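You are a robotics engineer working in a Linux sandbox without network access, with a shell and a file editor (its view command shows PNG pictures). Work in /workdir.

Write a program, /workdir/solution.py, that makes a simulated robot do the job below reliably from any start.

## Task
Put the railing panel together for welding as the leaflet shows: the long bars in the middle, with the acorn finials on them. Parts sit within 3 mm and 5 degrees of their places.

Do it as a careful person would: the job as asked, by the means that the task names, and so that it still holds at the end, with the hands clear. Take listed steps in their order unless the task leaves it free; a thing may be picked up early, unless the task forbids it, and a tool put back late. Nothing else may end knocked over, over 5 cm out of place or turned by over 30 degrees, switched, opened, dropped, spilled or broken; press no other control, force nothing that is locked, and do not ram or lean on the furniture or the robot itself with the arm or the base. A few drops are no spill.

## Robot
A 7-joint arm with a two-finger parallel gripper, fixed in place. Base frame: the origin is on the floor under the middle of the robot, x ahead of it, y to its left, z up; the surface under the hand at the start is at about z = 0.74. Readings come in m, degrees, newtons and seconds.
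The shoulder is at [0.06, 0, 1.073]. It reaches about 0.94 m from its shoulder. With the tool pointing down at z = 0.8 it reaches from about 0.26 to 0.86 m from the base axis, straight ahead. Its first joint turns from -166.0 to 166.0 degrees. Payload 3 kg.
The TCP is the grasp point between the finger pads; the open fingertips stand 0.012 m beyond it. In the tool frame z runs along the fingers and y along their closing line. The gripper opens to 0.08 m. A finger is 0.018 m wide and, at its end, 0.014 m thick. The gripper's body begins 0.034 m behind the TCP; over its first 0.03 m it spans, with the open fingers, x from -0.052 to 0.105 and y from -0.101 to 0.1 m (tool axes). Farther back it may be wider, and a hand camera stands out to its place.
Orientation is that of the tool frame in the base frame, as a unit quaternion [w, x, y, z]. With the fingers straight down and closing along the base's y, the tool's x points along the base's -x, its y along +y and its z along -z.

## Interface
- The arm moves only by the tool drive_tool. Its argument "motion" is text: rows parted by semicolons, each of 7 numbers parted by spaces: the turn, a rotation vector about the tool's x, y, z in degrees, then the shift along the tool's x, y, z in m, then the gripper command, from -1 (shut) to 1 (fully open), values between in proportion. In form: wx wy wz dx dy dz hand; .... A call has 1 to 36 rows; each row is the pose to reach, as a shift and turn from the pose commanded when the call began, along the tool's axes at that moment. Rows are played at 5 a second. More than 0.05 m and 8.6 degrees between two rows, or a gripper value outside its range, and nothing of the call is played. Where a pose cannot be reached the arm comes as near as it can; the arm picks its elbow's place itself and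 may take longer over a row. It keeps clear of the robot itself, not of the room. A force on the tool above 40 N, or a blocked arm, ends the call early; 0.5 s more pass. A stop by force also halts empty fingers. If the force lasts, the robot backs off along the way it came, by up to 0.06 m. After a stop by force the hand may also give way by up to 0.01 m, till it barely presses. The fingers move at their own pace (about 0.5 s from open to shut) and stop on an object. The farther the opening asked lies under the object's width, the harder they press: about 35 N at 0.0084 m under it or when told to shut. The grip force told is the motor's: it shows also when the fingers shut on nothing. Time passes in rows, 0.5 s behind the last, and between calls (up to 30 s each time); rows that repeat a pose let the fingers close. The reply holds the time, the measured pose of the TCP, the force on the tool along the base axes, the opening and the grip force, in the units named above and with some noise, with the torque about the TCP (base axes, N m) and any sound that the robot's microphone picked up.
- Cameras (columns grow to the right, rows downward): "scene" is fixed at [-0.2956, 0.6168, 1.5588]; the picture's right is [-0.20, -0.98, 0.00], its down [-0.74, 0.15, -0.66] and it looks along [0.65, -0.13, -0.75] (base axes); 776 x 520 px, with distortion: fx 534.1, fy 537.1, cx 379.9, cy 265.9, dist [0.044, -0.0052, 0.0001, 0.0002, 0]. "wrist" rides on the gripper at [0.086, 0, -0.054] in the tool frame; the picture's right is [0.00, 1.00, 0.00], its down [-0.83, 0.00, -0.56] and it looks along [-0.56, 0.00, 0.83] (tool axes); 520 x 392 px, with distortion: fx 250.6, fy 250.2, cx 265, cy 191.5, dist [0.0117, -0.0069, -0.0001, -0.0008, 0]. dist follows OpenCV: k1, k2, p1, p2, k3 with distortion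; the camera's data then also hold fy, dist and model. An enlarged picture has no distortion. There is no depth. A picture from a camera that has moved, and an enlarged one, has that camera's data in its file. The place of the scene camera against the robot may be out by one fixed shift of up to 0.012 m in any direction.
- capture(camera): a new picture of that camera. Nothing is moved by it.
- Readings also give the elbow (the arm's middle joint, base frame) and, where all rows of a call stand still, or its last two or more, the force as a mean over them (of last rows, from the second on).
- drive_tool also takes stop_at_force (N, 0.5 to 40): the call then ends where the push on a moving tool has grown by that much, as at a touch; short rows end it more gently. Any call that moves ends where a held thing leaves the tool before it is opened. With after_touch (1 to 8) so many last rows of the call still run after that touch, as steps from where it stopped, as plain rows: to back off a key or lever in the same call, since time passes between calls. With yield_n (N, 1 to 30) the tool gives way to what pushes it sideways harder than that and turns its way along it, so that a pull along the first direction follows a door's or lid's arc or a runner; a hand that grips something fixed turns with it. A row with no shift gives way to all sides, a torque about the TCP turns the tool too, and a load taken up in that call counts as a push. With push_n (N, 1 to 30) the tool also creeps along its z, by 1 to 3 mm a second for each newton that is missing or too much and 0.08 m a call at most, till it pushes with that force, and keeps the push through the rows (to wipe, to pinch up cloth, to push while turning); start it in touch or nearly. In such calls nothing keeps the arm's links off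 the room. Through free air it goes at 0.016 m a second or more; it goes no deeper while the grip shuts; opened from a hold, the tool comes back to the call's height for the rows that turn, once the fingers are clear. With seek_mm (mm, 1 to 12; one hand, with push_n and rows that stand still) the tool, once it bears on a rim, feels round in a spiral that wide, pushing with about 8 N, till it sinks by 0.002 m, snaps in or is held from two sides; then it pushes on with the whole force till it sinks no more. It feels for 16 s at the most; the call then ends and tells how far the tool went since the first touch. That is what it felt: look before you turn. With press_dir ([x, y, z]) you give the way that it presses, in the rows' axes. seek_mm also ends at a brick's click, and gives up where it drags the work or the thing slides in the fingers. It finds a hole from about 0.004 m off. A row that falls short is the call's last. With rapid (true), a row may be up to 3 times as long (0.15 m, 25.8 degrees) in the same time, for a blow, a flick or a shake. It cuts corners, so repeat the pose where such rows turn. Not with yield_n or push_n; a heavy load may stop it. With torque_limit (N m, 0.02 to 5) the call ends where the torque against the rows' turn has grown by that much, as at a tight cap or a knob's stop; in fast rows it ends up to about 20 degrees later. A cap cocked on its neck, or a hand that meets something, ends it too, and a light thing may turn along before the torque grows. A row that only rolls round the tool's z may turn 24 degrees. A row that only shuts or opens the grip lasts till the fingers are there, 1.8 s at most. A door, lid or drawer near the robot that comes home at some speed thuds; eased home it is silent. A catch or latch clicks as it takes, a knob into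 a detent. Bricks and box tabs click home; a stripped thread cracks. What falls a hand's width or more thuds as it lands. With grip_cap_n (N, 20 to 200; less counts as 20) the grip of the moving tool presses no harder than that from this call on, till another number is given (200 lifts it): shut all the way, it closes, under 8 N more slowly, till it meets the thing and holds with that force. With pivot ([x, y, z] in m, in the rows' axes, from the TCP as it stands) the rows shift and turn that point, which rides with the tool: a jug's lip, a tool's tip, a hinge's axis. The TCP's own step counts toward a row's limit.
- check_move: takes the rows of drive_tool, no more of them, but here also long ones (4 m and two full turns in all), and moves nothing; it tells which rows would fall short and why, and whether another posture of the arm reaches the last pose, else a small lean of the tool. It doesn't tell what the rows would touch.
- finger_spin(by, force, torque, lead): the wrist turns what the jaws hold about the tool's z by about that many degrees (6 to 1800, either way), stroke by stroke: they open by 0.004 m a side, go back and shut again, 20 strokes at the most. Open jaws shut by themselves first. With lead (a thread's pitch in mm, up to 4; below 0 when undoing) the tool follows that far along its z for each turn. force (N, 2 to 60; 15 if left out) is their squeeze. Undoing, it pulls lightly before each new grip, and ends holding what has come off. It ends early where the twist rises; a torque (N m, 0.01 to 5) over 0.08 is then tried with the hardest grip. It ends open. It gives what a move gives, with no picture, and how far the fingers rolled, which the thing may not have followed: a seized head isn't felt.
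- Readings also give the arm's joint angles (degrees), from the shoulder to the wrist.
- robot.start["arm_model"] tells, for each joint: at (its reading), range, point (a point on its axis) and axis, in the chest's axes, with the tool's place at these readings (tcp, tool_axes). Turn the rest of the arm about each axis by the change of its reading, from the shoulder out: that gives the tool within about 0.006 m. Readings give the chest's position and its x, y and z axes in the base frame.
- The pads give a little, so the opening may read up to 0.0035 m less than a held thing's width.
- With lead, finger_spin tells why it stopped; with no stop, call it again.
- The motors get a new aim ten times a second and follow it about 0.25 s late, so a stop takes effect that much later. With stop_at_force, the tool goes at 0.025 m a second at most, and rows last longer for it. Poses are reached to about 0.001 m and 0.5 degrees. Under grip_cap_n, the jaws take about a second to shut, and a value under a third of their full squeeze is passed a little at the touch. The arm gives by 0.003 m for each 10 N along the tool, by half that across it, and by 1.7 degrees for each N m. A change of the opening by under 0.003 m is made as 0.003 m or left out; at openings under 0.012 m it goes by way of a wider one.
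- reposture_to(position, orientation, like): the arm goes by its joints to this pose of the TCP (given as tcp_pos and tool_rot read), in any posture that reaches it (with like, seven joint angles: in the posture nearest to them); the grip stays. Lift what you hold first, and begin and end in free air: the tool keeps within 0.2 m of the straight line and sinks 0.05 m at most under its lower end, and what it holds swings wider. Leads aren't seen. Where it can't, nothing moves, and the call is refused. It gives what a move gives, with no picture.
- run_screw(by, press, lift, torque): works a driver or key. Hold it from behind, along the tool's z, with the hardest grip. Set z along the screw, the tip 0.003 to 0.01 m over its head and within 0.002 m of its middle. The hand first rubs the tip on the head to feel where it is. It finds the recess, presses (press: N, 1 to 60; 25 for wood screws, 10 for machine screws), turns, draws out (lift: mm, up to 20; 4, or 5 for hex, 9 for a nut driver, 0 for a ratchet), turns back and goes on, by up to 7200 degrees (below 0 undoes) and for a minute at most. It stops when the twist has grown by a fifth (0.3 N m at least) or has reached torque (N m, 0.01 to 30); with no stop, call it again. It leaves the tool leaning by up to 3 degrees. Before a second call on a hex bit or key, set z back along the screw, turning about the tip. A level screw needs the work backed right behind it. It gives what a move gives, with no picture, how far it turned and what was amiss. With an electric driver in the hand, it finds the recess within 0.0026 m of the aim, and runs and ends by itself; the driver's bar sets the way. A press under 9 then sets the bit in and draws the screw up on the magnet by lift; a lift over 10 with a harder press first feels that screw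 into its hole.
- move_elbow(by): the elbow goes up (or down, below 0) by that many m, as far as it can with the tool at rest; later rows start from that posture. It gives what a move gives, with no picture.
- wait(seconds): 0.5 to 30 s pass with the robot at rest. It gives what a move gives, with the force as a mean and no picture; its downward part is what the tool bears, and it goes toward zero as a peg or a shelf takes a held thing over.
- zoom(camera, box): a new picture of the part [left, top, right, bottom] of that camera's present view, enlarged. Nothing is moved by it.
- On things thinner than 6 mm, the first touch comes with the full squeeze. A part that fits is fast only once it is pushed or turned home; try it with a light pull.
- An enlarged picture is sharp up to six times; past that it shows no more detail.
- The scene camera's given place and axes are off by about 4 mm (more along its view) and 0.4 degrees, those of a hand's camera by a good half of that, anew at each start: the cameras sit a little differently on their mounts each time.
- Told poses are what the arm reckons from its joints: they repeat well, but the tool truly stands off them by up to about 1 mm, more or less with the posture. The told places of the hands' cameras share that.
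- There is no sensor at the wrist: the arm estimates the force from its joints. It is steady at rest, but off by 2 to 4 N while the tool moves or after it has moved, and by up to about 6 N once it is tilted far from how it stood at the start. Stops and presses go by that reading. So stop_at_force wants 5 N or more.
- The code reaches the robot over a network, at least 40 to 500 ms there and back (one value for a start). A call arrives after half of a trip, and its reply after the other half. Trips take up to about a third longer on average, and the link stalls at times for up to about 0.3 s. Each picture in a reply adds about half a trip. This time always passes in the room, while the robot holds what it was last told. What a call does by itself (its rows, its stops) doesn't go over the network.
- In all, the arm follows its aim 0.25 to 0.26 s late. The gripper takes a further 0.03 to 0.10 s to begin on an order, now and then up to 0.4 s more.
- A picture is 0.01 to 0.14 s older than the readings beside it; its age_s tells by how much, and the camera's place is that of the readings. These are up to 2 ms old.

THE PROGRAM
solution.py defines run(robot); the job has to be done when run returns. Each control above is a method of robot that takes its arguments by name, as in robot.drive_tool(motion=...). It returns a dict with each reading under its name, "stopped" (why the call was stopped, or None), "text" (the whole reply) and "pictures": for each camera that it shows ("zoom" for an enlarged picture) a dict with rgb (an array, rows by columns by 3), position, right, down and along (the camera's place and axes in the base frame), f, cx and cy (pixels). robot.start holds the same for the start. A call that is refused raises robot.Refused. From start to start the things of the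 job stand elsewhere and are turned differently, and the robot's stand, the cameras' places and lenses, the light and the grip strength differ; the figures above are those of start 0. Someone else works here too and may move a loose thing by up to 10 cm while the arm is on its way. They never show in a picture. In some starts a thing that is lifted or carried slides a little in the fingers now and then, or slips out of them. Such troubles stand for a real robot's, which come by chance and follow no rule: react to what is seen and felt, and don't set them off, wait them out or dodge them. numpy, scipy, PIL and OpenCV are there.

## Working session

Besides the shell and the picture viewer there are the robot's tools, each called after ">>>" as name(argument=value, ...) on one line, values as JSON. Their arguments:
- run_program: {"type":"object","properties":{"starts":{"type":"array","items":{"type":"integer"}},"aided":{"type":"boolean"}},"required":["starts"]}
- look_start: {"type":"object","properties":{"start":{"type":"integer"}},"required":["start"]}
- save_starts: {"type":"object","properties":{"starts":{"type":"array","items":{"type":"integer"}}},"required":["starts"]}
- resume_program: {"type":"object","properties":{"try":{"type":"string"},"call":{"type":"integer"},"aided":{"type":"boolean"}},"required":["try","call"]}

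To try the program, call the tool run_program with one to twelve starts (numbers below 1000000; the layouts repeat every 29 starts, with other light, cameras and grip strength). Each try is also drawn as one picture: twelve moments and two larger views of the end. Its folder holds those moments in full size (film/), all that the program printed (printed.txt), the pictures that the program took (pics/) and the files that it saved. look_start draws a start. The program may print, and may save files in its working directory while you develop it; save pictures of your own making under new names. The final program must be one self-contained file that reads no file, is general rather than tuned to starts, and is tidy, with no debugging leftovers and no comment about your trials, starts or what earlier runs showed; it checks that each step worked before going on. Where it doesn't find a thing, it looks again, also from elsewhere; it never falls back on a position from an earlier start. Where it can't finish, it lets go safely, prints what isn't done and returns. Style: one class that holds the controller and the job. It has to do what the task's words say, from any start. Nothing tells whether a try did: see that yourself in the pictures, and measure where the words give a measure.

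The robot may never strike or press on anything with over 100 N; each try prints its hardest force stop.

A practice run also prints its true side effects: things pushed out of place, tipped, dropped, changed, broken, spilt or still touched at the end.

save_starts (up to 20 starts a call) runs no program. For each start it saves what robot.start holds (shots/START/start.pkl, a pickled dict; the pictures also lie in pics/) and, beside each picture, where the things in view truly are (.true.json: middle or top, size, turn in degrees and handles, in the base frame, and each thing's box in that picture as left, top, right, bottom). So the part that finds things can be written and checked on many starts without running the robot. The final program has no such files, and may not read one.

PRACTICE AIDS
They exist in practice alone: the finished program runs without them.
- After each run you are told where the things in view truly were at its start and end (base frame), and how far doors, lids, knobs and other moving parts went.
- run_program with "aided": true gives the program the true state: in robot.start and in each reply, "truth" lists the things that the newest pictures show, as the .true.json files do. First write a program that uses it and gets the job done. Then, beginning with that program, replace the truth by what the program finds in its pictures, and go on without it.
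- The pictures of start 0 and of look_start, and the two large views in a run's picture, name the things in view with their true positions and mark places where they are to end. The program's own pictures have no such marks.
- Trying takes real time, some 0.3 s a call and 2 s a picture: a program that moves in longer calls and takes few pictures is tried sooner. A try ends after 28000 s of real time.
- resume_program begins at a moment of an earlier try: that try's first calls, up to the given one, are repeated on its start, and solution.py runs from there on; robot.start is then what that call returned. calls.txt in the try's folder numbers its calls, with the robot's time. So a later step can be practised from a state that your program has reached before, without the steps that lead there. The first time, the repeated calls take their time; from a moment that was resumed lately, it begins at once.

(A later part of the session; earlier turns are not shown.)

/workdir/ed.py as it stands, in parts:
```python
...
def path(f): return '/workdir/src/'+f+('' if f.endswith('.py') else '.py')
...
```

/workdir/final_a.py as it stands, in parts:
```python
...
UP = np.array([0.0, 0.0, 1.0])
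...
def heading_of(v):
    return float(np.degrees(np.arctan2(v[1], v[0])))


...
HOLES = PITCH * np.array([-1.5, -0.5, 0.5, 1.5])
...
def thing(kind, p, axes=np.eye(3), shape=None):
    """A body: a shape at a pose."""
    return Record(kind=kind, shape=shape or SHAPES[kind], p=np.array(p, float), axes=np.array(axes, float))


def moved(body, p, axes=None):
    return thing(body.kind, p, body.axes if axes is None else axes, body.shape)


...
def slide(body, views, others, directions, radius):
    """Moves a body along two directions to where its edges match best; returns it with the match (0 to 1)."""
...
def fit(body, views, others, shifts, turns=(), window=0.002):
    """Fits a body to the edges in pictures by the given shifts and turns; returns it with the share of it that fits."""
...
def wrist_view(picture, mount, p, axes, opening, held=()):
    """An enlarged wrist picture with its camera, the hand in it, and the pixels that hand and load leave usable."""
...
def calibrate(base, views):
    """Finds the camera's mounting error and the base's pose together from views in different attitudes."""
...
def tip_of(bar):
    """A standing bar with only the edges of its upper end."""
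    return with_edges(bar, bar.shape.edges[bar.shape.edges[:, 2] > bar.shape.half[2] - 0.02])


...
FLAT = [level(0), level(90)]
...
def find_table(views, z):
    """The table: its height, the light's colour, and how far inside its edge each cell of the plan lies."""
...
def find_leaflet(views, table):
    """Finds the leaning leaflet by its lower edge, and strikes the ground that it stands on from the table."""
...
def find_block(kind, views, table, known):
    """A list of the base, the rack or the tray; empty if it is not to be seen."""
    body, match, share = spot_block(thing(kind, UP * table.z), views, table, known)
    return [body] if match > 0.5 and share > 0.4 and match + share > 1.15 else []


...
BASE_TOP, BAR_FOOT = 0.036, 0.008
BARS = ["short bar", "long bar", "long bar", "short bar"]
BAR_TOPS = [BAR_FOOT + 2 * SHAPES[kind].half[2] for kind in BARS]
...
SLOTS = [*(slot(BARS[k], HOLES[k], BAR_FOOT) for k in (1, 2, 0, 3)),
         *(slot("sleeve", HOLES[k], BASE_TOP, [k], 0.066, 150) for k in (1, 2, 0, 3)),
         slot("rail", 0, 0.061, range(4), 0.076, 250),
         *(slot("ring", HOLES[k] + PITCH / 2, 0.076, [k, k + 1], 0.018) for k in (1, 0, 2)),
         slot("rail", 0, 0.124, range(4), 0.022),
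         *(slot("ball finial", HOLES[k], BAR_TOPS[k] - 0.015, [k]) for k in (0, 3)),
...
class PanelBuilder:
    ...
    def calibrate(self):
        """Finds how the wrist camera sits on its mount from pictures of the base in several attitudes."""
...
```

```bash
cd /workdir; cat mont.py; cat src/shapes.py | sed -n 1,160p
```

```text
import sys, cv2, numpy as np
def mont(files,out,cols=2,w=None):
    ims=[cv2.imread(f) if isinstance(f,str) else f for f in files]
    if w: ims=[cv2.resize(i,(w,int(i.shape[0]*w/i.shape[1])),interpolation=cv2.INTER_AREA if w<i.shape[1] else cv2.INTER_CUBIC) for i in ims]
    H=max(i.shape[0] for i in ims);W=max(i.shape[1] for i in ims)
    rows=(len(ims)+cols-1)//cols
    o=np.zeros((rows*H,cols*W,3),np.uint8)
    for k,i in enumerate(ims): o[k//cols*H:k//cols*H+i.shape[0],k%cols*W:k%cols*W+i.shape[1]]=i
    cv2.imwrite(out,o)
if __name__=='__main__':
    mont(sys.argv[4:],sys.argv[1],int(sys.argv[2]),int(sys.argv[3]) or None)


# Models of the parts

def box(low, high, rounding=0.0, bore=0.0):
    """A box. Its edges along x may be rounded, and it may be drilled for the bars."""
    low, high = np.array(low, float), np.array(high, float)
    return Record(round=False, centre=(low + high) / 2, half=(high - low) / 2, rounding=rounding, bore=bore)


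def circle_edges(centre, radius, below, above, sharp, count=48):
    """Edges round a level circle between two faces, each given by its (outward, upward) normal.

    An edge is a row of its point, its direction, the normals of its two faces, and whether it is sharp."""
    out = np.array([level(a) for a in (np.arange(count) + 0.5) * 360 / count])
    faces = [n[0] * out + n[1] * UP for n in (below, above)]
    return np.column_stack([centre + radius * out, np.cross(UP, out), *faces, np.full(count, sharp)])


def line_edges(a, b, one, other, sharp, step=0.004):
    """Edges along a straight line between two faces."""
    a, b = np.array(a, float), np.array(b, float)
    count = max(1, round(np.linalg.norm(b - a) / step))
    points = a + np.outer((np.arange(count) + 0.5) / count, b - a)
    return np.column_stack([points, np.tile([*unit(b - a), *one, *other, sharp], (count, 1))])


def turned_shape(profile, tone, bore=0.0, socket=0.0, step=0.002):
    """A body of revolution about z from its outer (radius, height) profile in mm, centred on its middle."""
    profile = np.array(profile, float) / 1000
    profile[:, 1] -= profile[-1, 1] / 2
    slopes = unit(np.diff(profile, axis=0))
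    normals = [(0, -1), *np.column_stack([slopes[:, 1], -slopes[:, 0]]), (0, 1)]
    edges = []
    for (r, z), below, above in zip(profile, normals, normals[1:]):
        edges.append(circle_edges(z * UP, r, below, above, np.dot(below, above) < 0.85))
    for (r0, z0), (r1, z1), n in zip(profile, profile[1:], normals[1:]):
        for a in np.arange(0, 360, 7.5):
            faces = [n[0] * level(a + side) + n[1] * UP for side in (-3.75, 3.75)]
            edges.append(line_edges(r0 * level(a) + z0 * UP, r1 * level(a) + z1 * UP, *faces, False, step))
    half = profile[-1, 1]
    if bore or socket:
        edges.append(circle_edges(-half * UP, bore or socket, (0, -1), (-1, 0), True))
    if bore:
        edges.append(circle_edges(half * UP, bore, (0, 1), (-1, 0), True))
    solid = Record(round=True, radii=profile[:, 0], heights=profile[:, 1], bore=bore)
    radius, edges = profile[:, 0].max(), np.vstack(edges)
    return Record(solids=[solid], edges=edges, skin=edges[::2, :3], tone=tone, half=np.array([radius, radius, half]),
                  reach=np.hypot(radius, half))


def box_edges(solid):
    edges, rounding = [], solid.rounding
    for axis in range(3):
        along, one, other = np.roll(np.eye(3), -axis, axis=0)
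        for a, b in itertools.product((one, -one), (other, -other)):
            middle, span = solid.centre + (a + b) * solid.half, along * solid.half
            if axis or not rounding:
                edges.append(line_edges(middle - span, middle + span, a, b, True))
                continue
            fan = [a * np.cos(t) + b * np.sin(t) for t in np.linspace(0, np.pi / 2, 7)]
            for n0, n1 in zip(fan, fan[1:]):
                point = middle + rounding * (unit(n0 + n1) - a - b)
                edges.append(line_edges(point - span, point + span, n0, n1, False))
    return edges


def box_points(solid):
    steps = [np.linspace(-1, 1, int(half / 0.004) + 2) for half in solid.half]
    return solid.centre + solid.half * np.array(list(itertools.product(*steps)))


def plain_shape(boxes):
    """A body of boxes that only takes up room."""
    size = np.max([np.abs(solid.centre) + solid.half for solid in boxes], axis=0)
    return Record(solids=boxes, half=size, reach=np.linalg.norm(size))


def block_shape(boxes, tone):
    """A body of boxes, the first of which may be a drilled tube."""
    tube, edges = boxes[0], [edge for solid in boxes for edge in box_edges(solid)]
    for x in HOLES if tube.bore else ():
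        for side in (-1, 1):
            edges.append(circle_edges(tube.centre + [x, 0, side * tube.half[2]], tube.bore, (0, side), (0, side), True))
    skin = np.vstack([box_points(solid) for solid in boxes])
    return Record(**vars(plain_shape(boxes)), edges=np.vstack(edges), skin=skin, tone=tone)


def bar_shape(length):
    return turned_shape([(6.3, 0), (8, 2), (8, length - 2), (6.3, length)], "steel", bore=0.006, step=0.004)


PITCH = 0.066
HOLES = PITCH * np.array([-1.5, -0.5, 0.5, 1.5])
RACK_HOLES = 0.05 * np.array([-1.5, -0.5, 0.5, 1.5])
SOCKET = [(12, 0), (12, 16.5), (7, 21)]
BALL = [(14 * np.sin(a), 33 - 14 * np.cos(a)) for a in np.radians(np.linspace(32, 177, 16))]
ACORN = [(11, 22.5), (13, 25), (13.5, 28.5), (12.9, 33), (11.2, 38), (8.7, 42), (5.2, 46), (1.9, 49)]
SHAPES = {
    "long bar": bar_shape(180),
    "short bar": bar_shape(152),
    "sleeve": turned_shape([(11.7, 0), (12.5, 0.8), (12.5, 24.2), (11.7, 25)], "steel", bore=0.0086),
    "ring": turned_shape([(24, 0), (24, 20)], "black", bore=0.0215),
    "ball finial": turned_shape(SOCKET + BALL, "black", socket=0.0086),
    "acorn finial": turned_shape(SOCKET + ACORN, "brass", socket=0.0086),
    "rail": block_shape([box([-0.125, -0.015, -0.0075], [0.125, 0.015, 0.0075], 0.002, 0.0085)], "steel"),
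    "base": block_shape([box([-0.14, -0.02, 0.006], [0.14, 0.02, 0.036], 0.003, 0.008),
                         box([-0.14, -0.06, 0], [-0.1, 0.06, 0.006]),
                         box([0.1, -0.06, 0], [0.14, 0.06, 0.006])], "steel"),
    "rack": block_shape([box([-0.1, -0.023, 0], [0.1, 0.023, 0.03])], "wood"),
    "tray": block_shape([box([-0.11, -0.035, 0], [0.11, 0.035, 0.004]),
                         box([-0.11, -0.027, 0.004], [0.11, -0.017, 0.014]),
                         box([-0.11, 0.017, 0.004], [0.11, 0.027, 0.014])], "wood"),
    "unknown": turned_shape([(20, 0), (20, 60)], "any"),
    "leaflet": block_shape([box([-0.21, 0, 0], [0.21, 0.003, 0.297])], "paper"),
}


def thing(kind, p, axes=np.eye(3), shape=None):
    """A body: a shape at a pose."""
    return Record(kind=kind, shape=shape or SHAPES[kind], p=np.array(p, float), axes=np.array(axes, float))


def moved(body, p, axes=None):
    return thing(body.kind, p, body.axes if axes is None else axes, body.shape)


def distance(body, points, hollow=False):
    """Signed distance of points from a body; never more than the true one."""
    local = (points - body.p) @ body.axes
    gaps = []
    for solid in body.shape.solids:
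        if solid.round:
            r, z = np.hypot(local[..., 0], local[..., 1]), local[..., 2]
            side, end = r - np.interp(z, solid.heights, solid.radii), np.abs(z) - solid.heights[-1]
            if hollow and solid.bore:
                side = np.maximum(side, solid.bore - r)
            over = np.stack([side, end], axis=-1)
        else:
            over = np.abs(local - solid.centre) - solid.half
            corner = over[..., 1:] + solid.rounding
            side = np.linalg.norm(np.maximum(corner, 0), axis=-1) + np.minimum(corner.max(axis=-1), 0) - solid.rounding
            if hollow and solid.bore:
                off_hole = np.hypot(np.abs(local[..., :1] - HOLES).min(axis=-1), local[..., 1])
                side = np.maximum(side, solid.bore - off_hole)
            over = np.stack([side, over[..., 0]], axis=-1)
        gaps.append(np.linalg.norm(np.maximum(over, 0), axis=-1) + np.minimum(over.max(axis=-1), 0))
    return np.min(gaps, axis=0)


def tops(bodies):
    """Points on the bodies' upper sides: the highest in each 2 mm square."""
    points = np.vstack([np.zeros((0, 3))] + [body.p + body.shape.skin @ body.axes.T for body in bodies])
    points = points[np.argsort(-points[:, 2])]
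    return points[np.unique(np.round(points[:, :2] / 0.002) @ [1, 10000], return_index=True)[1]]
```

```bash
cd /workdir; P=runs/035_start209/pics; python3 mont.py v/m209.png 4 390 $P/554_zoom.png $P/556_zoom.png $P/561_zoom.png $P/563_zoom.png $P/566_zoom.png $P/572_zoom.png $P/574_zoom.png $P/586_zoom.png $P/587_zoom.png $P/594_zoom.png $P/596_zoom.png $P/632_zoom.png $P/633_zoom.png $P/641_zoom.png $P/643_zoom.png $P/687_zoom.png $P/689_zoom.png $P/680_zoom.png $P/663_zoom.png $P/665_zoom.png; cat src/geo.py | sed -n 1,125p
```

```text
"""Puts a railing panel together: bars, sleeves, a rail, rings, a second rail and finials, on the base.

The wrist camera surveys the table, and the edges of models of the parts are fitted to its pictures. Each part is
taken with the hold that leaves the hand most room, measured in the fingers, lined up with its place, lowered by feel
and looked at once it is there. After a setback the hand is emptied and the table is surveyed again.

Lengths are in metres and angles in degrees, in the robot's base frame, unless it says otherwise.
"""
import contextlib
import itertools
from types import SimpleNamespace as Record

import cv2
import numpy as np
from scipy import ndimage
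from scipy.spatial.transform import Rotation

# Geometry and the arm's posture

UP = np.array([0.0, 0.0, 1.0])
SHOULDER = np.array([0.06, 0.0, 1.073])
UPPER_ARM, FOREARM, WRIST_OFFSET, WRIST_TO_TCP = 0.3266, 0.3928, 0.088, 0.207
LONGEST_STRETCH = 0.718


def unit(v):
    return v / np.maximum(np.linalg.norm(v, axis=-1, keepdims=True), 1e-12)


def turn(vector):
    """Rotation matrix of a rotation vector in radians."""
    return cv2.Rodrigues(np.asarray(vector, float))[0]


def swung(angle):
    """Rotation matrix of a turn about the vertical."""
    return turn(UP * np.radians(angle))


def turn_vector(matrix):
    return Rotation.from_matrix(matrix).as_rotvec()


def level(heading):
    """Level unit vector at a heading in degrees."""
    return np.array([np.cos(np.radians(heading)), np.sin(np.radians(heading)), 0.0])


def heading_of(v):
    return float(np.degrees(np.arctan2(v[1], v[0])))


def angle_between(a, b):
    return float(np.degrees(np.arccos(np.clip(a @ b, -1, 1))))


def turn_between(a, b):
    """Degrees of turn between two sets of axes."""
    return float(np.degrees(np.arccos(np.clip((np.sum(a * b) - 1) / 2, -1, 1))))


def wrap(angle, period=360.0):
    return (angle + period / 2) % period - period / 2


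def pointing(heading, pitch=0.0, roll=0.0):
    """Tool axes with the camera side toward `heading`; a positive pitch swings the fingertips that way."""
    x = level(heading)
    straight = np.column_stack([x, np.cross(-UP, x), -UP])
    return straight @ turn([np.radians(roll), 0, 0]) @ turn([0, np.radians(pitch), 0])


def bearing(p):
    return heading_of(p - SHOULDER)


def attitude(axes):
    """Heading, pitch and roll of tool axes, as `pointing` takes them."""
    heading, roll = heading_of(axes[:, 1]) + 90, -np.degrees(np.arcsin(axes[2, 1]))
    x, _, z = pointing(heading, 0, roll).T
    return np.array([heading, np.degrees(np.arctan2(axes[:, 2] @ x, axes[:, 2] @ z)), roll])


def posture(p, axes):
    """How the arm stands, with its elbow up, at a tool pose."""
    z = axes[:, 2]
    back = p - WRIST_TO_TCP * z
    forearm = level(bearing(back)) - 0.3 * UP
    for _ in range(4):
        offset = unit(forearm - (forearm @ z) * z)
        wrist = back - WRIST_OFFSET * offset
        stretch = np.linalg.norm(wrist - SHOULDER)
        out = (wrist - SHOULDER) / stretch
        over = unit(UP - out[2] * out)
        span = min(stretch, UPPER_ARM + FOREARM)
        along = (UPPER_ARM ** 2 - FOREARM ** 2 + span ** 2) / (2 * span)
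        elbow = SHOULDER + along * out + np.sqrt(max(UPPER_ARM ** 2 - along ** 2, 0.0)) * over
        link = unit(wrist - elbow)
        forearm = 0.978 * link - 0.21 * unit(UP - link[2] * link)
    left = unit(np.cross(forearm, z) * np.sign(forearm @ offset))
    return Record(elbow=elbow, wrist=wrist, stretch=stretch, forearm=forearm, offset=offset, left=left,
                  twist=angle_between(left, level(bearing(wrist) + 90)), bend=angle_between(forearm, z),
                  spin=wrap(np.degrees(np.arctan2(offset @ axes[:, 1], -offset @ axes[:, 0])) + 45))


def radius_of(p):
    """Level distance from the axis about which the arm swings."""
    return float(np.hypot(*(p - SHOULDER)[:2]))


def polar(heading, radius, z):
    return np.append((SHOULDER + radius * level(heading))[:2], z)


def within_reach(p, axes, stretch=0.7):
    """A place, drawn toward the robot as far as the arm needs to hold the tool there."""
    while posture(p, axes).stretch > stretch and radius_of(p) > 0.3:
        p = p - 0.005 * level(bearing(p))
    return p
```

View /workdir/v/m209.png

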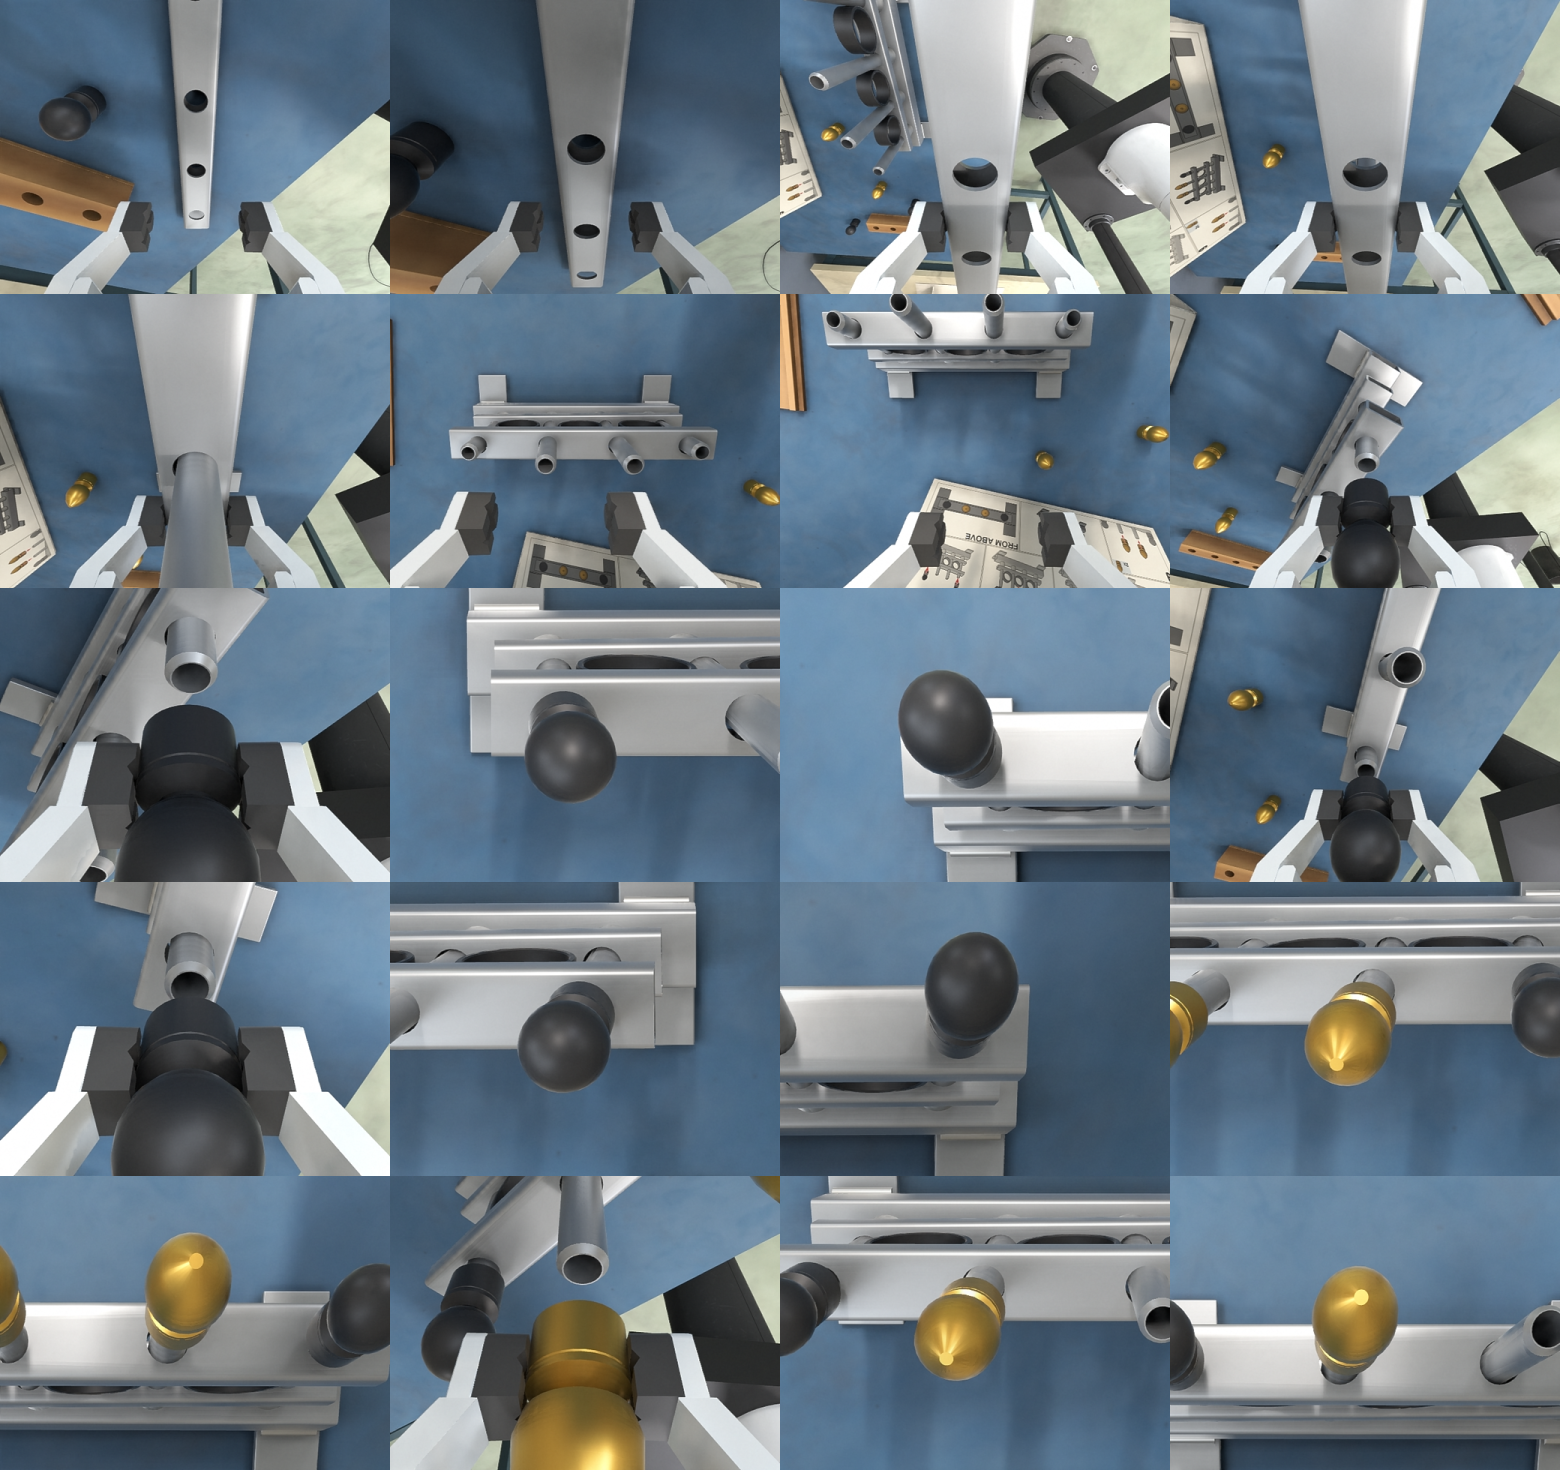

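```bash
cd /workdir; cat src/vision.py | sed -n 1,265p
```

```text
# Fitting models to pictures

def project(view, points):
    """Pixels and depths of points."""
    local = (points - view.eye) @ view.axes
    depth = np.maximum(local[..., 2], 1e-3)
    return view.centre + view.f * local[..., :2] / depth[..., None], depth


def pixel_motion(view, points, motion):
    """How far the pixels of points move when the points make a small motion."""
    return (project(view, points + 1e-4 * motion)[0] - project(view, points)[0]) / 1e-4


def in_frame(view, pixels, border=2):
    return ((pixels >= border) & (pixels < np.array(view.rgb.shape[1::-1]) - 1 - border)).all(axis=-1)


def hidden(points, eye, body, margin):
    """Which points are hidden from the eye by a body."""
    rays = unit(eye - points)
    nearest = ((body.p - points) * rays).sum(axis=1)
    close = np.linalg.norm(points + rays * nearest[:, None] - body.p, axis=1) < body.shape.reach + margin + 0.001
    result = np.zeros(len(points), bool)
    if close.any():
        steps = nearest[close, None] + np.arange(-body.shape.reach, body.shape.reach, 0.002)
        ahead = (steps > 0.0005) & (steps < np.linalg.norm(eye - points[close], axis=1)[:, None])
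        gaps = distance(body, points[close, None] + steps[..., None] * rays[close, None], hollow=True)
        result[close] = ((gaps < margin) & ahead).any(axis=1)
    return result


def outline(body, view, others=()):
    """Points on the visible edges of a body, and the picture's unit normals across them."""
    edges = body.shape.edges
    sight = (view.eye - body.p) @ body.axes - edges[:, :3]
    one, other = (edges[:, 6:9] * sight).sum(axis=1) > 0, (edges[:, 9:12] * sight).sum(axis=1) > 0
    keep = (one != other) | ((edges[:, 12] > 0) & one)
    keep &= in_frame(view, project(view, body.p + edges[:, :3] @ body.axes.T)[0], -40)
    edges, sight = edges[keep], sight[keep]
    tangents = np.where(edges[:, 12:] > 0, edges[:, 3:6], unit(np.cross(edges[:, 6:9] + edges[:, 9:12], sight)))
    points, tangents = body.p + edges[:, :3] @ body.axes.T, tangents @ body.axes.T
    seen = ~hidden(points, view.eye, body, -0.0003)
    for cover in others:
        seen[seen] = ~hidden(points[seen], view.eye, cover, 0.0003)
    along = unit(pixel_motion(view, points[seen], tangents[seen]))
    return points[seen], np.column_stack([along[:, 1], -along[:, 0]])


def silhouette(view, bodies):
    """Mask of the pixels that bodies cover."""
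    total = np.zeros(view.rgb.shape[:2], np.uint8)
    rim = np.array([level(a) for a in range(0, 360, 15)])
    signs = np.array(list(itertools.product((-1, 1), repeat=3)))

    def hull_mask(body, pieces):
        mask = np.zeros_like(total)
        for piece in pieces:
            pixels, depth = project(view, body.p + piece @ body.axes.T)
            if depth.max() > 0.01:
                hull = cv2.convexHull(np.clip(pixels * 16, -1e6, 1e6).astype(np.int32))
                cv2.fillConvexPoly(mask, hull, 1, shift=4)
        return mask

    for body in bodies:
        for solid in body.shape.solids:
            if not solid.round:
                total |= hull_mask(body, [solid.centre + signs * solid.half])
                continue
            rings = [r * rim + z * UP for r, z in zip(solid.radii, solid.heights)]
            mask = hull_mask(body, [np.vstack(pair) for pair in zip(rings, rings[1:])])
            if solid.bore > 0.02:
                ends = [hull_mask(body, [solid.bore * rim + z * UP]) for z in solid.heights[[0, -1]]]
                mask &= 1 - (ends[0] & ends[1])
            total |= mask
    return total > 0


def widened(mask, pixels):
    side = 2 * int(pixels) + 1
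    return cv2.dilate(mask.astype(np.uint8), np.ones((side, side)))


def sample(image, pixels):
    """Bilinear look-up at a two-dimensional array of pixels."""
    return cv2.remap(image, pixels.astype(np.float32), None, cv2.INTER_LINEAR, borderMode=cv2.BORDER_CONSTANT)


def smoothed(view, sigma):
    """The picture on a scale on which edges in light and shade weigh alike."""
    return cv2.GaussianBlur(np.sqrt(view.rgb.astype(np.float32) + 8), (0, 0), sigma)


def edge_field(view, sigma):
    """Per pixel, the doubled direction of its edge, of length near 1 on any clear edge."""
    if sigma not in view.fields:
        image = smoothed(view, sigma)
        gx, gy = (cv2.Sobel(image, cv2.CV_32F, *d, scale=sigma / 8) for d in ((1, 0), (0, 1)))
        xx, yy, xy = (gx * gx).sum(axis=2), (gy * gy).sum(axis=2), (gx * gy).sum(axis=2)
        view.fields[sigma] = np.dstack([xx - yy, 2 * xy]) / (xx + yy + 0.2 ** 2)[..., None]
    return view.fields[sigma]


def slide(body, views, others, directions, radius):
    """Moves a body along two directions to where its edges match best; returns it with the match (0 to 1)."""
    sights = [(view, *outline(body, view, others)) for view in views]
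    sights = [(view, points, normals) for view, points, normals in sights if len(points) >= 12]
    if not sights:
        return body, 0.0
    scales = [view.f / np.median(project(view, points)[1]) for view, points, _ in sights]
    step = max(radius / 12, 0.0005, 1 / max(scales))
    count = int(np.ceil(radius / step))
    grid = step * np.array([g for g in itertools.product(range(-count, count + 1), repeat=2)
                            if np.hypot(*g) <= count + 0.5])
    match, seen = 0.0, 0.0
    for (view, points, normals), scale in zip(sights, scales):
        pick = np.linspace(0, len(points) - 1, min(len(points), 150)).astype(int)
        points, (nx, ny) = points[pick], normals[pick].T
        moves = np.stack([pixel_motion(view, points, d) for d in directions])
        where = project(view, points)[0] + np.tensordot(grid, moves, 1)
        field = sample(edge_field(view, float(np.clip(2.0 ** np.round(np.log2(step * scale)), 1, 8))), where)
        usable = sample(view.usable, where)
        match = match + ((field[..., 0] * (nx * nx - ny * ny) + field[..., 1] * 2 * nx * ny) * usable).sum(axis=1)
        seen = seen + usable.sum(axis=1)
    match = match / np.maximum(seen, 60)
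    best = match.argmax()
    return moved(body, body.p + grid[best] @ np.array(directions)), float(match[best])


def find_edges(view, points, normals, window):
    """For each outline point, the offset in pixels to the nearest clear edge, its weight, and if it is in view.

    An edge is put where the light itself changes fastest, since blur moves it on any other scale."""
    if "light" not in view.fields:
        view.fields["even"] = smoothed(view, 0.9)
        view.fields["light"] = cv2.GaussianBlur((view.rgb.astype(np.float32) / 255) ** 2.2, (0, 0), 0.9)
    steps = np.arange(-np.ceil(window) - 2.5, np.ceil(window) + 2.6, 0.5)
    line = project(view, points)[0][:, None] + steps[:, None] * normals[:, None]
    along = np.column_stack([-normals[:, 1], normals[:, 0]])[:, None]
    profiles = [np.mean([sample(view.fields[name], line + k * along) for k in (-1.5, 0, 1.5)], axis=0)
                for name in ("even", "light")]
    strength, change = (np.linalg.norm(colours[:, 2:] - colours[:, :-2], axis=2) for colours in profiles)
    left, middle, right = change[:, :-2], change[:, 1:-1], change[:, 2:]
    strength, steps = strength[:, 1:-1], steps[2:-2]
    clear = strength ** 2 / (strength ** 2 + 0.2 ** 2)
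    merit = ((middle >= left) & (middle > right)) * clear * strength ** 0.25 * np.exp(-(steps / window) ** 2)
    row, best = np.arange(len(points)), merit.argmax(axis=1)
    a, b, c = left[row, best], middle[row, best], right[row, best]
    offsets = steps[best] + 0.25 * np.clip((c - a) / np.maximum(2 * b - a - c, 1e-9), -1, 1)
    usable = (sample(view.usable, line[:, [0, -1]]) > 0.99).all(axis=1)
    return offsets, clear[row, best] * (merit[row, best] > 0) * usable, usable


def edge_rows(body, view, others, window, motions):
    """Matches a body's outline to a picture: how each match answers to the motions, its offset and its weight.

    Offsets are in units of an edge's usual error. A motion is a shift, a turn and the point that it turns about."""
    points, normals = outline(body, view, others)
    if len(points) < 12:
        nothing = np.zeros(0)
        return Record(slopes=np.zeros((0, len(motions))), offsets=nothing, weights=nothing, spans=nothing, due=0)
    scale = view.f / np.median(project(view, points)[1])
    tolerance = max(0.7, 0.0002 * scale)
    span = max(window * scale, 1.8 * tolerance)
    offsets, weights, usable = find_edges(view, points, normals, span)
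    slopes = [(pixel_motion(view, points, v + np.cross(w, points - about)) * normals).sum(axis=1)
              for v, w, about in motions]
    return Record(slopes=np.column_stack(slopes) / tolerance, offsets=offsets / tolerance, weights=weights,
                  spans=np.full(len(points), span / tolerance), due=max(usable.sum(), 0.3 * len(points)))


def robust_step(rows, amounts):
    """The step that best meets the matches, with each amount expected within 1 of zero; and the share it meets."""
    slopes, offsets, weights, spans = (np.concatenate([getattr(r, name) for r in rows])
                                       for name in ("slopes", "offsets", "weights", "spans"))
    step = np.zeros(len(amounts))
    for narrowing in np.geomspace(1, 1 / 3, 6):
        trust = 0.2 * weights / (1 + ((offsets - slopes @ step) / np.maximum(spans * narrowing, 1)) ** 2) ** 2
        step = np.linalg.solve((slopes.T * trust) @ slopes + np.eye(len(step)), (slopes.T * trust) @ offsets - amounts)
    met = weights * (np.abs(offsets - slopes @ step) < 1.5)
    return step, float(met.sum() / max(sum(r.due for r in rows), 20))


def freedoms(shifts, turns):
    """Shift and turn vectors of (direction, spread) pairs; turns spread in degrees."""
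    linear = [np.multiply(d, spread) for d, spread in shifts] + [np.zeros(3)] * len(turns)
    angular = [np.zeros(3)] * len(shifts) + [np.multiply(d, np.radians(spread)) for d, spread in turns]
    return np.array(linear), np.array(angular)


def fit(body, views, others, shifts, turns=(), window=0.002):
    """Fits a body to the edges in pictures by the given shifts and turns; returns it with the share of it that fits."""
    linear, angular = freedoms(shifts, turns)
    start, amounts, share = body, np.zeros(len(linear)), 0.0
    for narrowing in (1, 0.6, 0.35, 0.2) if views else ():
        motions = [(v, w, body.p) for v, w in zip(linear, angular)]
        rows = [edge_rows(body, view, others, window * narrowing, motions) for view in views]
        step, share = robust_step(rows, amounts)
        amounts += step
        body = moved(start, start.p + amounts @ linear, turn(amounts @ angular) @ start.axes)
    return body, share


def mount_view(view, mount):
    """Sets a view's camera from its told place and the error of its mounting: a shift and a turn in camera axes."""
    eye, axes = view.told
    view.eye, view.axes = eye + axes @ mount[:3], axes @ turn(mount[3:])


def wrist_view(picture, mount, p, axes, opening, held=()):
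    """An enlarged wrist picture with its camera, the hand in it, and the pixels that hand and load leave usable."""
    told = (np.array(picture["position"]), np.column_stack([picture[name] for name in ("right", "down", "along")]))
    centre = np.array([picture["cx"], picture["cy"]])
    view = Record(rgb=picture["rgb"], told=told, f=picture["f"], centre=centre, fields={})
    mount_view(view, mount)
    view.hand = thing("hand", p, axes, plain_shape([box(*span) for span in [*finger_boxes(opening, opening), PALM[0]]]))
    view.frame = np.pad(np.ones(np.subtract(view.rgb.shape[:2], 4), np.float32), 2)
    view.usable = view.frame * (1 - widened(silhouette(view, [view.hand, *held]), 1 + view.f / 125))
    return view


def calibrate(base, views):
    """Finds the camera's mounting error and the base's pose together from views in different attitudes."""
    linear, angular = freedoms([(level(0), 0.01), (level(90), 0.01), (UP, 0.0005)], [(UP, 3)])
    spread = np.array([0.002, 0.002, 0.003, 0.005, 0.005, 0.005])
    start, amounts = base, np.zeros(10 + 3 * len(views))
    for window in (0.005, 0.004, 0.003, 0.002, 0.001, 0.0006, 0.0004):
        rows = []
        for k, view in enumerate(views):
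            mount_view(view, amounts[4:10] * spread)
            sway = np.kron(np.eye(len(views))[:, k:k + 1], 0.0004 * np.eye(3))
            view.eye = view.eye + amounts[10:] @ sway
            motions = [(v, w, base.p) for v, w in zip(linear, angular)]
            motions += [(-view.axes @ m[:3], -view.axes @ m[3:], view.eye) for m in np.diag(spread)]
            motions += [(-v, np.zeros(3), base.p) for v in sway]
            rows.append(edge_rows(base, view, (), window, motions))
        step, share = robust_step(rows, amounts)
        amounts += step
        base = moved(start, start.p + amounts[:4] @ linear, turn(amounts[:4] @ angular) @ start.axes)
    return amounts[4:10] * spread, base, share


def with_edges(body, edges):
    return thing(body.kind, body.p, body.axes, Record(**{**vars(body.shape), "edges": edges}))


def tip_of(bar):
    """A standing bar with only the edges of its upper end."""
    return with_edges(bar, bar.shape.edges[bar.shape.edges[:, 2] > bar.shape.half[2] - 0.02])


def by_its_ends(part, views, others):
    """A part as it is given; but a rail, whose holes all look alike, one hole farther on if its ends show there."""
    if part.kind != "rail":
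        return part
    ends = np.repeat(part.shape.edges[np.abs(part.shape.edges[:, 0]) > part.shape.half[0] - 1e-6], 4, axis=0)
    guesses = [part, *(moved(part, part.p + shift * part.axes[:, 0]) for shift in (-PITCH, PITCH))]
    matches = [slide(with_edges(guess, ends), views, others, part.axes.T[:2], 0.003)[1] for guess in guesses]
    return guesses[np.argmax([max(matches[0], 0.35), *matches[1:]])]
```

```bash
cd /workdir; cat src/plan.py | sed -n 1,215p
```

```text
# The panel as the leaflet shows it

def slot(kind, x, foot, guides=(), fall=0.0, care=400):
    """A place in the panel: along the base, and the height of the part's underside.

    With it go the bars that guide the part, how far it may slide down them by itself, and the cost of that a metre."""
    axes = ON_EDGE if kind == "ring" else np.eye(3)
    centre = np.array([x, 0, foot + np.abs(axes[2]) @ SHAPES[kind].half])
    return Record(kind=kind, centre=centre, axes=axes, guides=guides, fall=fall, care=care,
                  entry=max((BAR_TOPS[k] for k in guides), default=BASE_TOP) - foot)


BASE_TOP, BAR_FOOT = 0.036, 0.008
BARS = ["short bar", "long bar", "long bar", "short bar"]
BAR_TOPS = [BAR_FOOT + 2 * SHAPES[kind].half[2] for kind in BARS]
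OVER_BASE = plain_shape([box([-0.13, -0.018, BASE_TOP], [0.13, 0.018, 0.25])])
SLOTS = [*(slot(BARS[k], HOLES[k], BAR_FOOT) for k in (1, 2, 0, 3)),
         *(slot("sleeve", HOLES[k], BASE_TOP, [k], 0.066, 150) for k in (1, 2, 0, 3)),
         slot("rail", 0, 0.061, range(4), 0.076, 250),
         *(slot("ring", HOLES[k] + PITCH / 2, 0.076, [k, k + 1], 0.018) for k in (1, 0, 2)),
         slot("rail", 0, 0.124, range(4), 0.022),
         *(slot("ball finial", HOLES[k], BAR_TOPS[k] - 0.015, [k]) for k in (0, 3)),
         *(slot("acorn finial", HOLES[k], BAR_TOPS[k] - 0.015, [k]) for k in (1, 2))]


# Planning holds and moves

def hold(p, axes, width, cost):
    """A way to hold a part: the tool's pose in the part's axes."""
    return Record(p=np.array(p, float), axes=axes, width=width, cost=cost)


def leaning_holds(heights, width, leans, backs, cost=0.0):
    """Holds across a part's axis: at (height, cost) pairs, with leans of the tool, and by distances short of it."""
    return [hold(UP * z - back * pointing(0, lean)[:, 2], pointing(0, lean), width,
                 cost + extra + abs(lean) / 15 + back / 0.005)
            for (z, extra), lean, back in itertools.product(heights, leans, backs)]


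def face_hold(height, width, cost, along=0.0, lean=0):
    """A hold by the faces of a part that stands on its edge, at a height over its middle."""
    return hold([along, height, 0], ON_EDGE.T @ pointing(0, lean), width, cost)


def least_height(axes, opening):
    """How far over the table the TCP must stay for the hand to clear it."""
    tcp = np.zeros(3)
    return max(0.0025 - lowest(tcp, axes, finger_boxes(opening, opening)), 0.003 - lowest(tcp, axes, PALM))


def lying_holds(kind, station, width):
    """Low, leaning holds for a round part on its side: across it at a station on its axis, or by its ends."""
    rest, holds = lying(kind, 0), []
    for heading, at, span in ((0, station, width), (180, station, width), (90, 0, 2 * rest.shape.half[2])):
        for pitch in (0, 25, -25, 40, 50, 55):
            axes = pointing(heading, pitch)
            over_axis = least_height(axes, span) + 0.0005 - rest.p[2]
            p = at * rest.axes[:, 2] * [1, 1, 0] + over_axis * (UP - level(heading) / 3)
            holds.append(hold(p @ rest.axes, rest.axes.T @ axes, span, 8 + abs(pitch) / 20))
    return holds


def bar_holds(height):
    return leaning_holds([(height, 0)], 0.016, LEANS[:-1], (0, 0.013)) + leaning_holds([(0, 0)], 0.016, [90], [0.007])


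def finial_holds(kind, high, low):
    return leaning_holds([(high, 0), (low, 0.1)], 0.024, LEANS, (0, 0.003, 0.007)) + lying_holds(kind, low, 0.024)


LEANS = (0, 15, -15, 30, -30, 45, -45, -60, 90)
HOLDS = {
    "long bar": bar_holds(0.076),
    "short bar": bar_holds(0.062),
    "ball finial": finial_holds("ball finial", -0.0055, -0.012),
    "acorn finial": finial_holds("acorn finial", -0.0065, -0.013),
    "sleeve": [*leaning_holds([(0.004, 0)], 0.025, (*LEANS, 54), (0, 0.003, 0.007)),
               *lying_holds("sleeve", 0, 0.025),
               *leaning_holds([(0.0, 3)], 0.025, [40], [0.01]),
               *leaning_holds([(-0.006, 4)], 0.025, [35], [0.015])],
    "rail": [*(hold([x, 0, z], pointing(0, lean), 0.03, abs(lean) / 10 + abs(x) / 0.01 + extra)
               for x, lean in [*itertools.product((0, -0.033, 0.033), (0, 15, -15)), (0, 30), (0, -30)]
               for z, extra in ((0.0072, 0), (0.01, 2.5))),
             *(face_hold(0.017, 0.015, abs(lean) / 10 + abs(x) / 0.01, x, lean)
               for x in (0, -0.033, 0.033) for lean in (0, 20, -20))],
    "ring": [*(face_hold(height, 0.02, cost + 50 * abs(x), x)
               for height, cost in ((0.021, 0), (0.0265, 4), (0.03, 7)) for x in (0, -0.013, 0.013)),
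             hold([-0.003, 0, 0.013], pointing(0, 57), 0.048, 5),
             *leaning_holds([(0, 0)], 0.048, (0, 30, 45, 60, 90, -60, -45, -30), [0.008], 1)],
}
# Degrees about the vertical and about the tool's x that the closing fingers make good, with their costs.
SKEWS = ((0, 0, 0), (0, 7, 5), (0, -7, 5), (18, 0, 6.5), (-18, 0, 6.5), (0, 13, 7.5), (0, -13, 7.5))
# Margins that the hand keeps from other things, with their costs.
MARGINS = ((0.012, 0.0), (0.006, 1.0), (0.003, 2.5), (0.0015, 4.0))
# How much wider than a part the fingers open for it, as a rule and in a tight spot.
GAPE, TIGHT_GAPE = 0.016, 0.007


def alike(body):
    """All the attitudes in which a part is the same as in its own."""
    step = {"rail": 180, "ring": 5}.get(body.kind, 15)
    ends = [np.eye(3)] if "finial" in body.kind else [np.eye(3), np.diag([1.0, -1.0, -1.0])]
    return [body.axes @ swung(a) @ end for a in range(0, 360, step) for end in ends]


def strain(p, axes):
    """How awkward a tool pose is for the arm; infinite if it is out of reach."""
    if axes[2, 2] > -0.45 or abs(axes[2, 1]) > 0.62:
        return np.inf
    arm, tilt = posture(p, axes), angle_between(axes[:, 2], -UP)
    spin = max(abs(arm.spin), abs(wrap(attitude(axes)[0] - bearing(p) - 225)))
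    if not (0.27 < arm.stretch < LONGEST_STRETCH and spin < 156 and 5 < arm.bend < 135 and arm.twist < 100
            and radius_of(arm.wrist) > 0.19):
        return np.inf
    unsteady = arm.bend < 14 and arm.stretch < 0.7
    return (max(arm.stretch - 0.69, 0) / 0.015 + max(arm.stretch - 0.709, 0) / 0.003 + max(spin - 110, 0) / 60
            + max(30 - arm.bend, 0) / 10 + 10 * unsteady + arm.twist / 90 + tilt / 25 + (tilt / 35) ** 2
            + 10 * abs(axes[2, 1]))


def rise_needed(p, axes, openings, margin, points, floor):
    """How far the hand and arm must rise from a pose to keep a margin from the points and to clear the table."""
    fingers, palm = finger_boxes(*openings, margin), grown(PALM, margin)
    frames = [(p, axes, np.vstack([fingers, palm])), *arm_frames(p, axes, margin + 0.004)]
    return max(-headroom(frames, points), floor + least_height(axes, openings[1]) - p[2])


def clear_of(part, p, axes, opening, margin=0.002):
    """Whether the hand can go straight up from a part without touching it."""
    return headroom([(p, axes, np.vstack([finger_boxes(opening, opening), grown(PALM, margin)]))], tops([part])) >= 0


def cheapest(options, judge, limit):
    """The best of (cost, option) pairs below a limit, where judging one gives (further cost, result)."""
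    best = (limit, None)
    for cost, option in sorted(options, key=lambda pair: pair[0]):
        if cost >= best[0]:
            break
        extra, result = judge(option, best[0] - cost)
        if cost + extra < best[0]:
            best = (cost + extra, result)
    return best if best[1] else (np.inf, None)


def jammed(part, p, yaw, points):
    """Whether a long part would meet something if the closing fingers swung it about a point."""
    if not yaw or not is_long(part):
        return False
    spin, walls = swung(yaw), np.minimum(points, [np.inf, np.inf, part.p[2]])
    return distance(moved(part, p + spin @ (part.p - p), spin @ part.axes), walls).min(initial=1) < 0


def plan_pick(part, grip, points, floor, limit):
    """The best tool pose and opening with which to take a part with a hold."""
    upright = part.shape.solids[0].round and abs(part.axes[2, 2]) > 0.9
    skews = [(yaw, swung(yaw), turn([np.radians(roll), 0, 0]), cost)
             for yaw, roll, cost in SKEWS[:1 if upright else None]]
    poses = [(cost, part.p + axes @ grip.p, spin @ axes @ grip.axes @ roll, yaw)
             for axes in alike(part) if abs((axes @ grip.axes)[2, 1]) < 0.15
             for yaw, spin, roll, cost in skews if cost < limit]

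    def judge(option, _):
        p, axes, yaw = option
        for gape, (margin, cost) in zip((GAPE, GAPE, GAPE, TIGHT_GAPE), MARGINS):
            opening = grip.width + gape
            if rise_needed(p, axes, (opening, opening), margin, points, floor) <= 0:
                if clear_of(part, p, axes, opening):
                    return cost * GAPE / gape + 20 * jammed(part, p, yaw, points), (p, axes, opening)
                break
        return np.inf, None

    return cheapest([(cost + strain(p, axes), (p, axes, yaw)) for cost, p, axes, yaw in poses], judge, limit)


def plan_release(goal, grip, points, floor, limit, now=None, inertia=0.0):
    """The best tool pose at which a held part is at its goal, with the height at which to let go.

    With the part in the hand, `now` are the tool's axes and `inertia` is the cost of each degree of turn from them."""
    poses = [(goal.body.p + axes @ grip.p, axes @ grip.axes) for axes in alike(goal.body)]
    openings = (grip.width, grip.width + GAPE)

    def judge(pose, _):
        best = (np.inf, None)
        if posture(pose[0] + goal.lift * UP, pose[1]).stretch > LONGEST_STRETCH:
            return best
        for margin, cost in reversed(MARGINS):
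            rise = max(rise_needed(*pose, openings, margin, points, floor), 0)
            if rise > goal.fall + 1e-6:
                break
            if cost + rise * goal.care < best[0]:
                best = (cost + rise * goal.care, Record(p=pose[0], axes=pose[1], margin=margin, rise=rise))
        free = best[1] and clear_of(goal.body, *pose, openings[1], 0.002 if now is None else -0.005)
        return best if free else (np.inf, None)

    return cheapest([(strain(p, axes) + (0 if now is None else inertia * turn_between(now, axes)), (p, axes))
                     for p, axes in poses if abs(axes[2, 1]) < 0.07 or goal.body.kind == "rail"], judge, limit)


def plan_move(parts, goal, bodies, floor):
    """The best way to take one of some like parts, from among all the bodies, and bring it to a goal; with its cost."""
    def around(p, without):
        return tops([body for body in neighbours(p, bodies, 0.4) if body is not without])

    near_goal = around(goal.body.p, parts[0] if len(parts) == 1 else None)
    near_parts = [around(part.p, part) for part in parts]

    def judge(grip, limit):
        release_cost, release = plan_release(goal, grip, near_goal, floor, limit)
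        best = (np.inf, None)
        for part, points in zip(parts, near_parts) if release else ():
            cost, pick = plan_pick(part, grip, points, floor, min(limit, best[0]) - release_cost)
            if pick:
                best = (cost + release_cost, Record(part=part, grip=grip, pick=pick, release=release))
```

```bash
cd /workdir; cat > t80.py <<'EOF'
import sys, glob, json, os
import numpy as np, cv2
import final_a as S
from final_a import *
EYE=np.array([0.086,0,-0.054]); d=np.array([-0.56,0,0.83]); d/=np.linalg.norm(d); r=np.array([0,1.,0]); LAX=np.column_stack([r,np.cross(d,r),d])
def load(f,mount=np.zeros(6),op=0.04):
    j=json.load(open(f.replace('.png','.json'))); j['rgb']=cv2.imread(f)[...,::-1].copy()
    ax=np.column_stack([j[n] for n in('right','down','along')]); u,_,vt=np.linalg.svd(ax); ax=u@vt
    j['right'],j['down'],j['along']=ax.T
    A=ax@LAX.T; p=np.array(j['position'])-A@EYE
    return wrist_view(j,mount,p,A,op)
def setup(run):
    fs=sorted(glob.glob(f'runs/{run}/pics/*_zoom.png'),key=lambda f:int(os.path.basename(f).split('_')[0]))
    F=[json.load(open(f.replace('.png','.json')))['f'] for f in fs]
    n=next(k for k in range(len(F)) if F[k]>F[0]*1.1)
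    views=[load(f,op=0.08) for f in fs[:n]]
    table=find_table(views,0.74); fx=find_leaflet(views,table)
    base=find_block('base',views,table,fx)[0]
    mount,base,share=calibrate(moved(base,np.append(base.p[:2],0.74)),[load(f,op=0.08) for f in fs[n:n+6]])
    return fs,mount,base,share
def seat(base,pl): return thing(pl.kind,base.p+base.axes@pl.centre,base.axes@pl.axes)
if __name__=='__main__':
    run=sys.argv[1]
    fs,mount,base,share=setup(run)
    print(base.p,heading_of(base.axes[:,0]),share,mount)
    for a in sys.argv[2:]:
        ids,n=a.split(':'); n=int(n)
        views=[load(f'runs/{run}/pics/{i}_zoom.png',mount) for i in ids.split(',')]
        panel=[seat(base,pl) for pl in SLOTS[:n]]
        b,sh=fit(base,views,panel,[(d,0.001) for d in FLAT]+[(UP,0.0007)],[(UP,0.12)],0.003)
        out=f'{a}: base {np.round((b.p-base.p)@base.axes*1000,1)} {sh:.2f}'
        for k in [8,12]+list(range(13,17)):
            if k>=n: continue
            cov=[base]+[x for i,x in enumerate(panel) if i!=k]
            g=slide(panel[k],views,cov,FLAT,0.005)[0]
            q,sh=fit(g,views,cov,[(d,0.002) for d in FLAT]+[(UP,0.001)],[(UP,1)] if k<13 else [])
            if sh>0.4: out+=f' | {k} {np.round((q.p-panel[k].p)@base.axes*1000,1)} {sh:.2f}'
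        for k in range(4):
            if n>13+(0,2,3,1)[k]: continue
            bar=thing(BARS[k],base.p+base.axes@[HOLES[k],0,(BAR_FOOT+BAR_TOPS[k])/2])
            cov=[x for x in panel if np.linalg.norm(x.p-bar.p)>0.001]
            t=slide(tip_of(bar),views,cov,FLAT,0.005)[0]
            t,sh=fit(t,views,cov,[(d,0.003) for d in FLAT]+[(UP,0.0003)])
            if sh>0.5: out+=f' | tip{k} {np.round((t.p-bar.p)@base.axes*1000,1)[:2]} {sh:.2f}'
        print(out)
EOF
ls runs/035_start209/pics | grep png | tr '\n' ' ' | cut -c1500-; python3 t80.py 035_start209 549,551:12 561:12 572,574:13 594,596:14 641,643:15 663,665:16 687,689:17
```

```text
9_zoom.png 350_zoom.png 357_zoom.png 359_zoom.png 362_zoom.png 365_zoom.png 372_zoom.png 380_zoom.png 382_zoom.png 388_zoom.png 390_zoom.png 393_zoom.png 398_zoom.png 400_zoom.png 403_zoom.png 405_zoom.png 413_zoom.png 414_zoom.png 421_zoom.png 423_zoom.png 426_zoom.png 428_zoom.png 435_zoom.png 436_zoom.png 443_zoom.png 445_zoom.png 448_zoom.png 450_zoom.png 458_zoom.png 460_zoom.png 462_zoom.png 464_zoom.png 466_zoom.png 468_zoom.png 470_zoom.png 474_zoom.png 476_zoom.png 479_zoom.png 481_zoom.png 487_zoom.png 499_zoom.png 501_zoom.png 503_zoom.png 505_zoom.png 507_zoom.png 509_zoom.png 515_zoom.png 517_zoom.png 524_zoom.png 532_zoom.png 534_zoom.png 540_zoom.png 541_zoom.png 549_zoom.png 551_zoom.png 554_zoom.png 556_zoom.png 561_zoom.png 563_zoom.png 566_zoom.png 572_zoom.png 574_zoom.png 578_zoom.png 580_zoom.png 586_zoom.png 587_zoom.png 594_zoom.png 596_zoom.png 599_zoom.png 601_zoom.png 606_zoom.png 608_zoom.png 610_zoom.png 612_zoom.png 614_zoom.png 616_zoom.png 618_zoom.png 620_zoom.png 624_zoom.png 626_zoom.png 632_zoom.png 633_zoom.png 641_zoom.png 643_zoom.png 647_zoom.png 649_zoom.png 655_zoom.png 656_zoom.png 663_zoom.png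 665_zoom.png 669_zoom.png 671_zoom.png 679_zoom.png 680_zoom.png 687_zoom.png 689_zoom.png 
[0.51276628 0.29744835 0.73991798] 141.88411268001832 0.8289538747432785 [ 0.00118741 -0.0006679   0.00452276 -0.00031235  0.00110229  0.00076939]
549,551:12: base [-0.3 -0.1 -0.2] 0.82 | 8 [-1.9 -0.3  0.5] 0.71 | tip2 [-2.9 -1.1] 0.76 | tip3 [-2.   0.2] 0.73
561:12: base [-0.5 -0.7 -0. ] 0.62 | 8 [-3.  -1.1  0.1] 0.67 | tip1 [-2.6 -2.3] 0.79 | tip2 [-3. -1.] 0.84 | tip3 [-2.3 -1.6] 0.80
572,574:13: base [-0.8 -0.3  0. ] 0.84 | 8 [-0.7 -4.1 -1. ] 0.59 | 12 [-3.2 -2.   0.3] 0.84 | tip0 [-4.4 -2.3] 0.73 | tip1 [-3.1 -1.4] 0.73 | tip2 [-2.9 -1.6] 0.70 | tip3 [-2.2 -1. ] 0.68
594,596:14: base [-0.5 -0.4 -0.3] 0.87 | 8 [-2.  -0.9 -0. ] 0.52 | 12 [-3.4 -2.2  0. ] 0.73 | 13 [-5.3 -3.1  0.1] 0.65 | tip1 [-3.4 -1.4] 0.58
641,643:15: base [-0.4  0.2 -0.3] 0.83 | 8 [-1.9  0.1 -0.3] 0.61 | 12 [-2.8 -1.6  0.2] 0.72 | 14 [-2.7 -1.2  0.4] 0.64
663,665:16: base [-0.7 -0.4 -0.8] 0.82 | 12 [-3.2 -2.1 -0.4] 0.84 | 13 [-5.1 -3.1  0.3] 0.77 | 15 [-3.9 -1.8  0.8] 0.69 | tip2 [-3.  -1.5] 0.64
687,689:17: base [ 0.1 -0.3 -0.6] 0.84 | 8 [-2.5 -0.8  0.4] 0.61 | 12 [-2.9 -2.  -0.3] 0.75 | 14 [-2.2 -1.3  0.9] 0.64 | 15 [-3.8 -1.7  0.4] 0.70 | 16 [-3.5 -2.2  0.7] 0.60
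```

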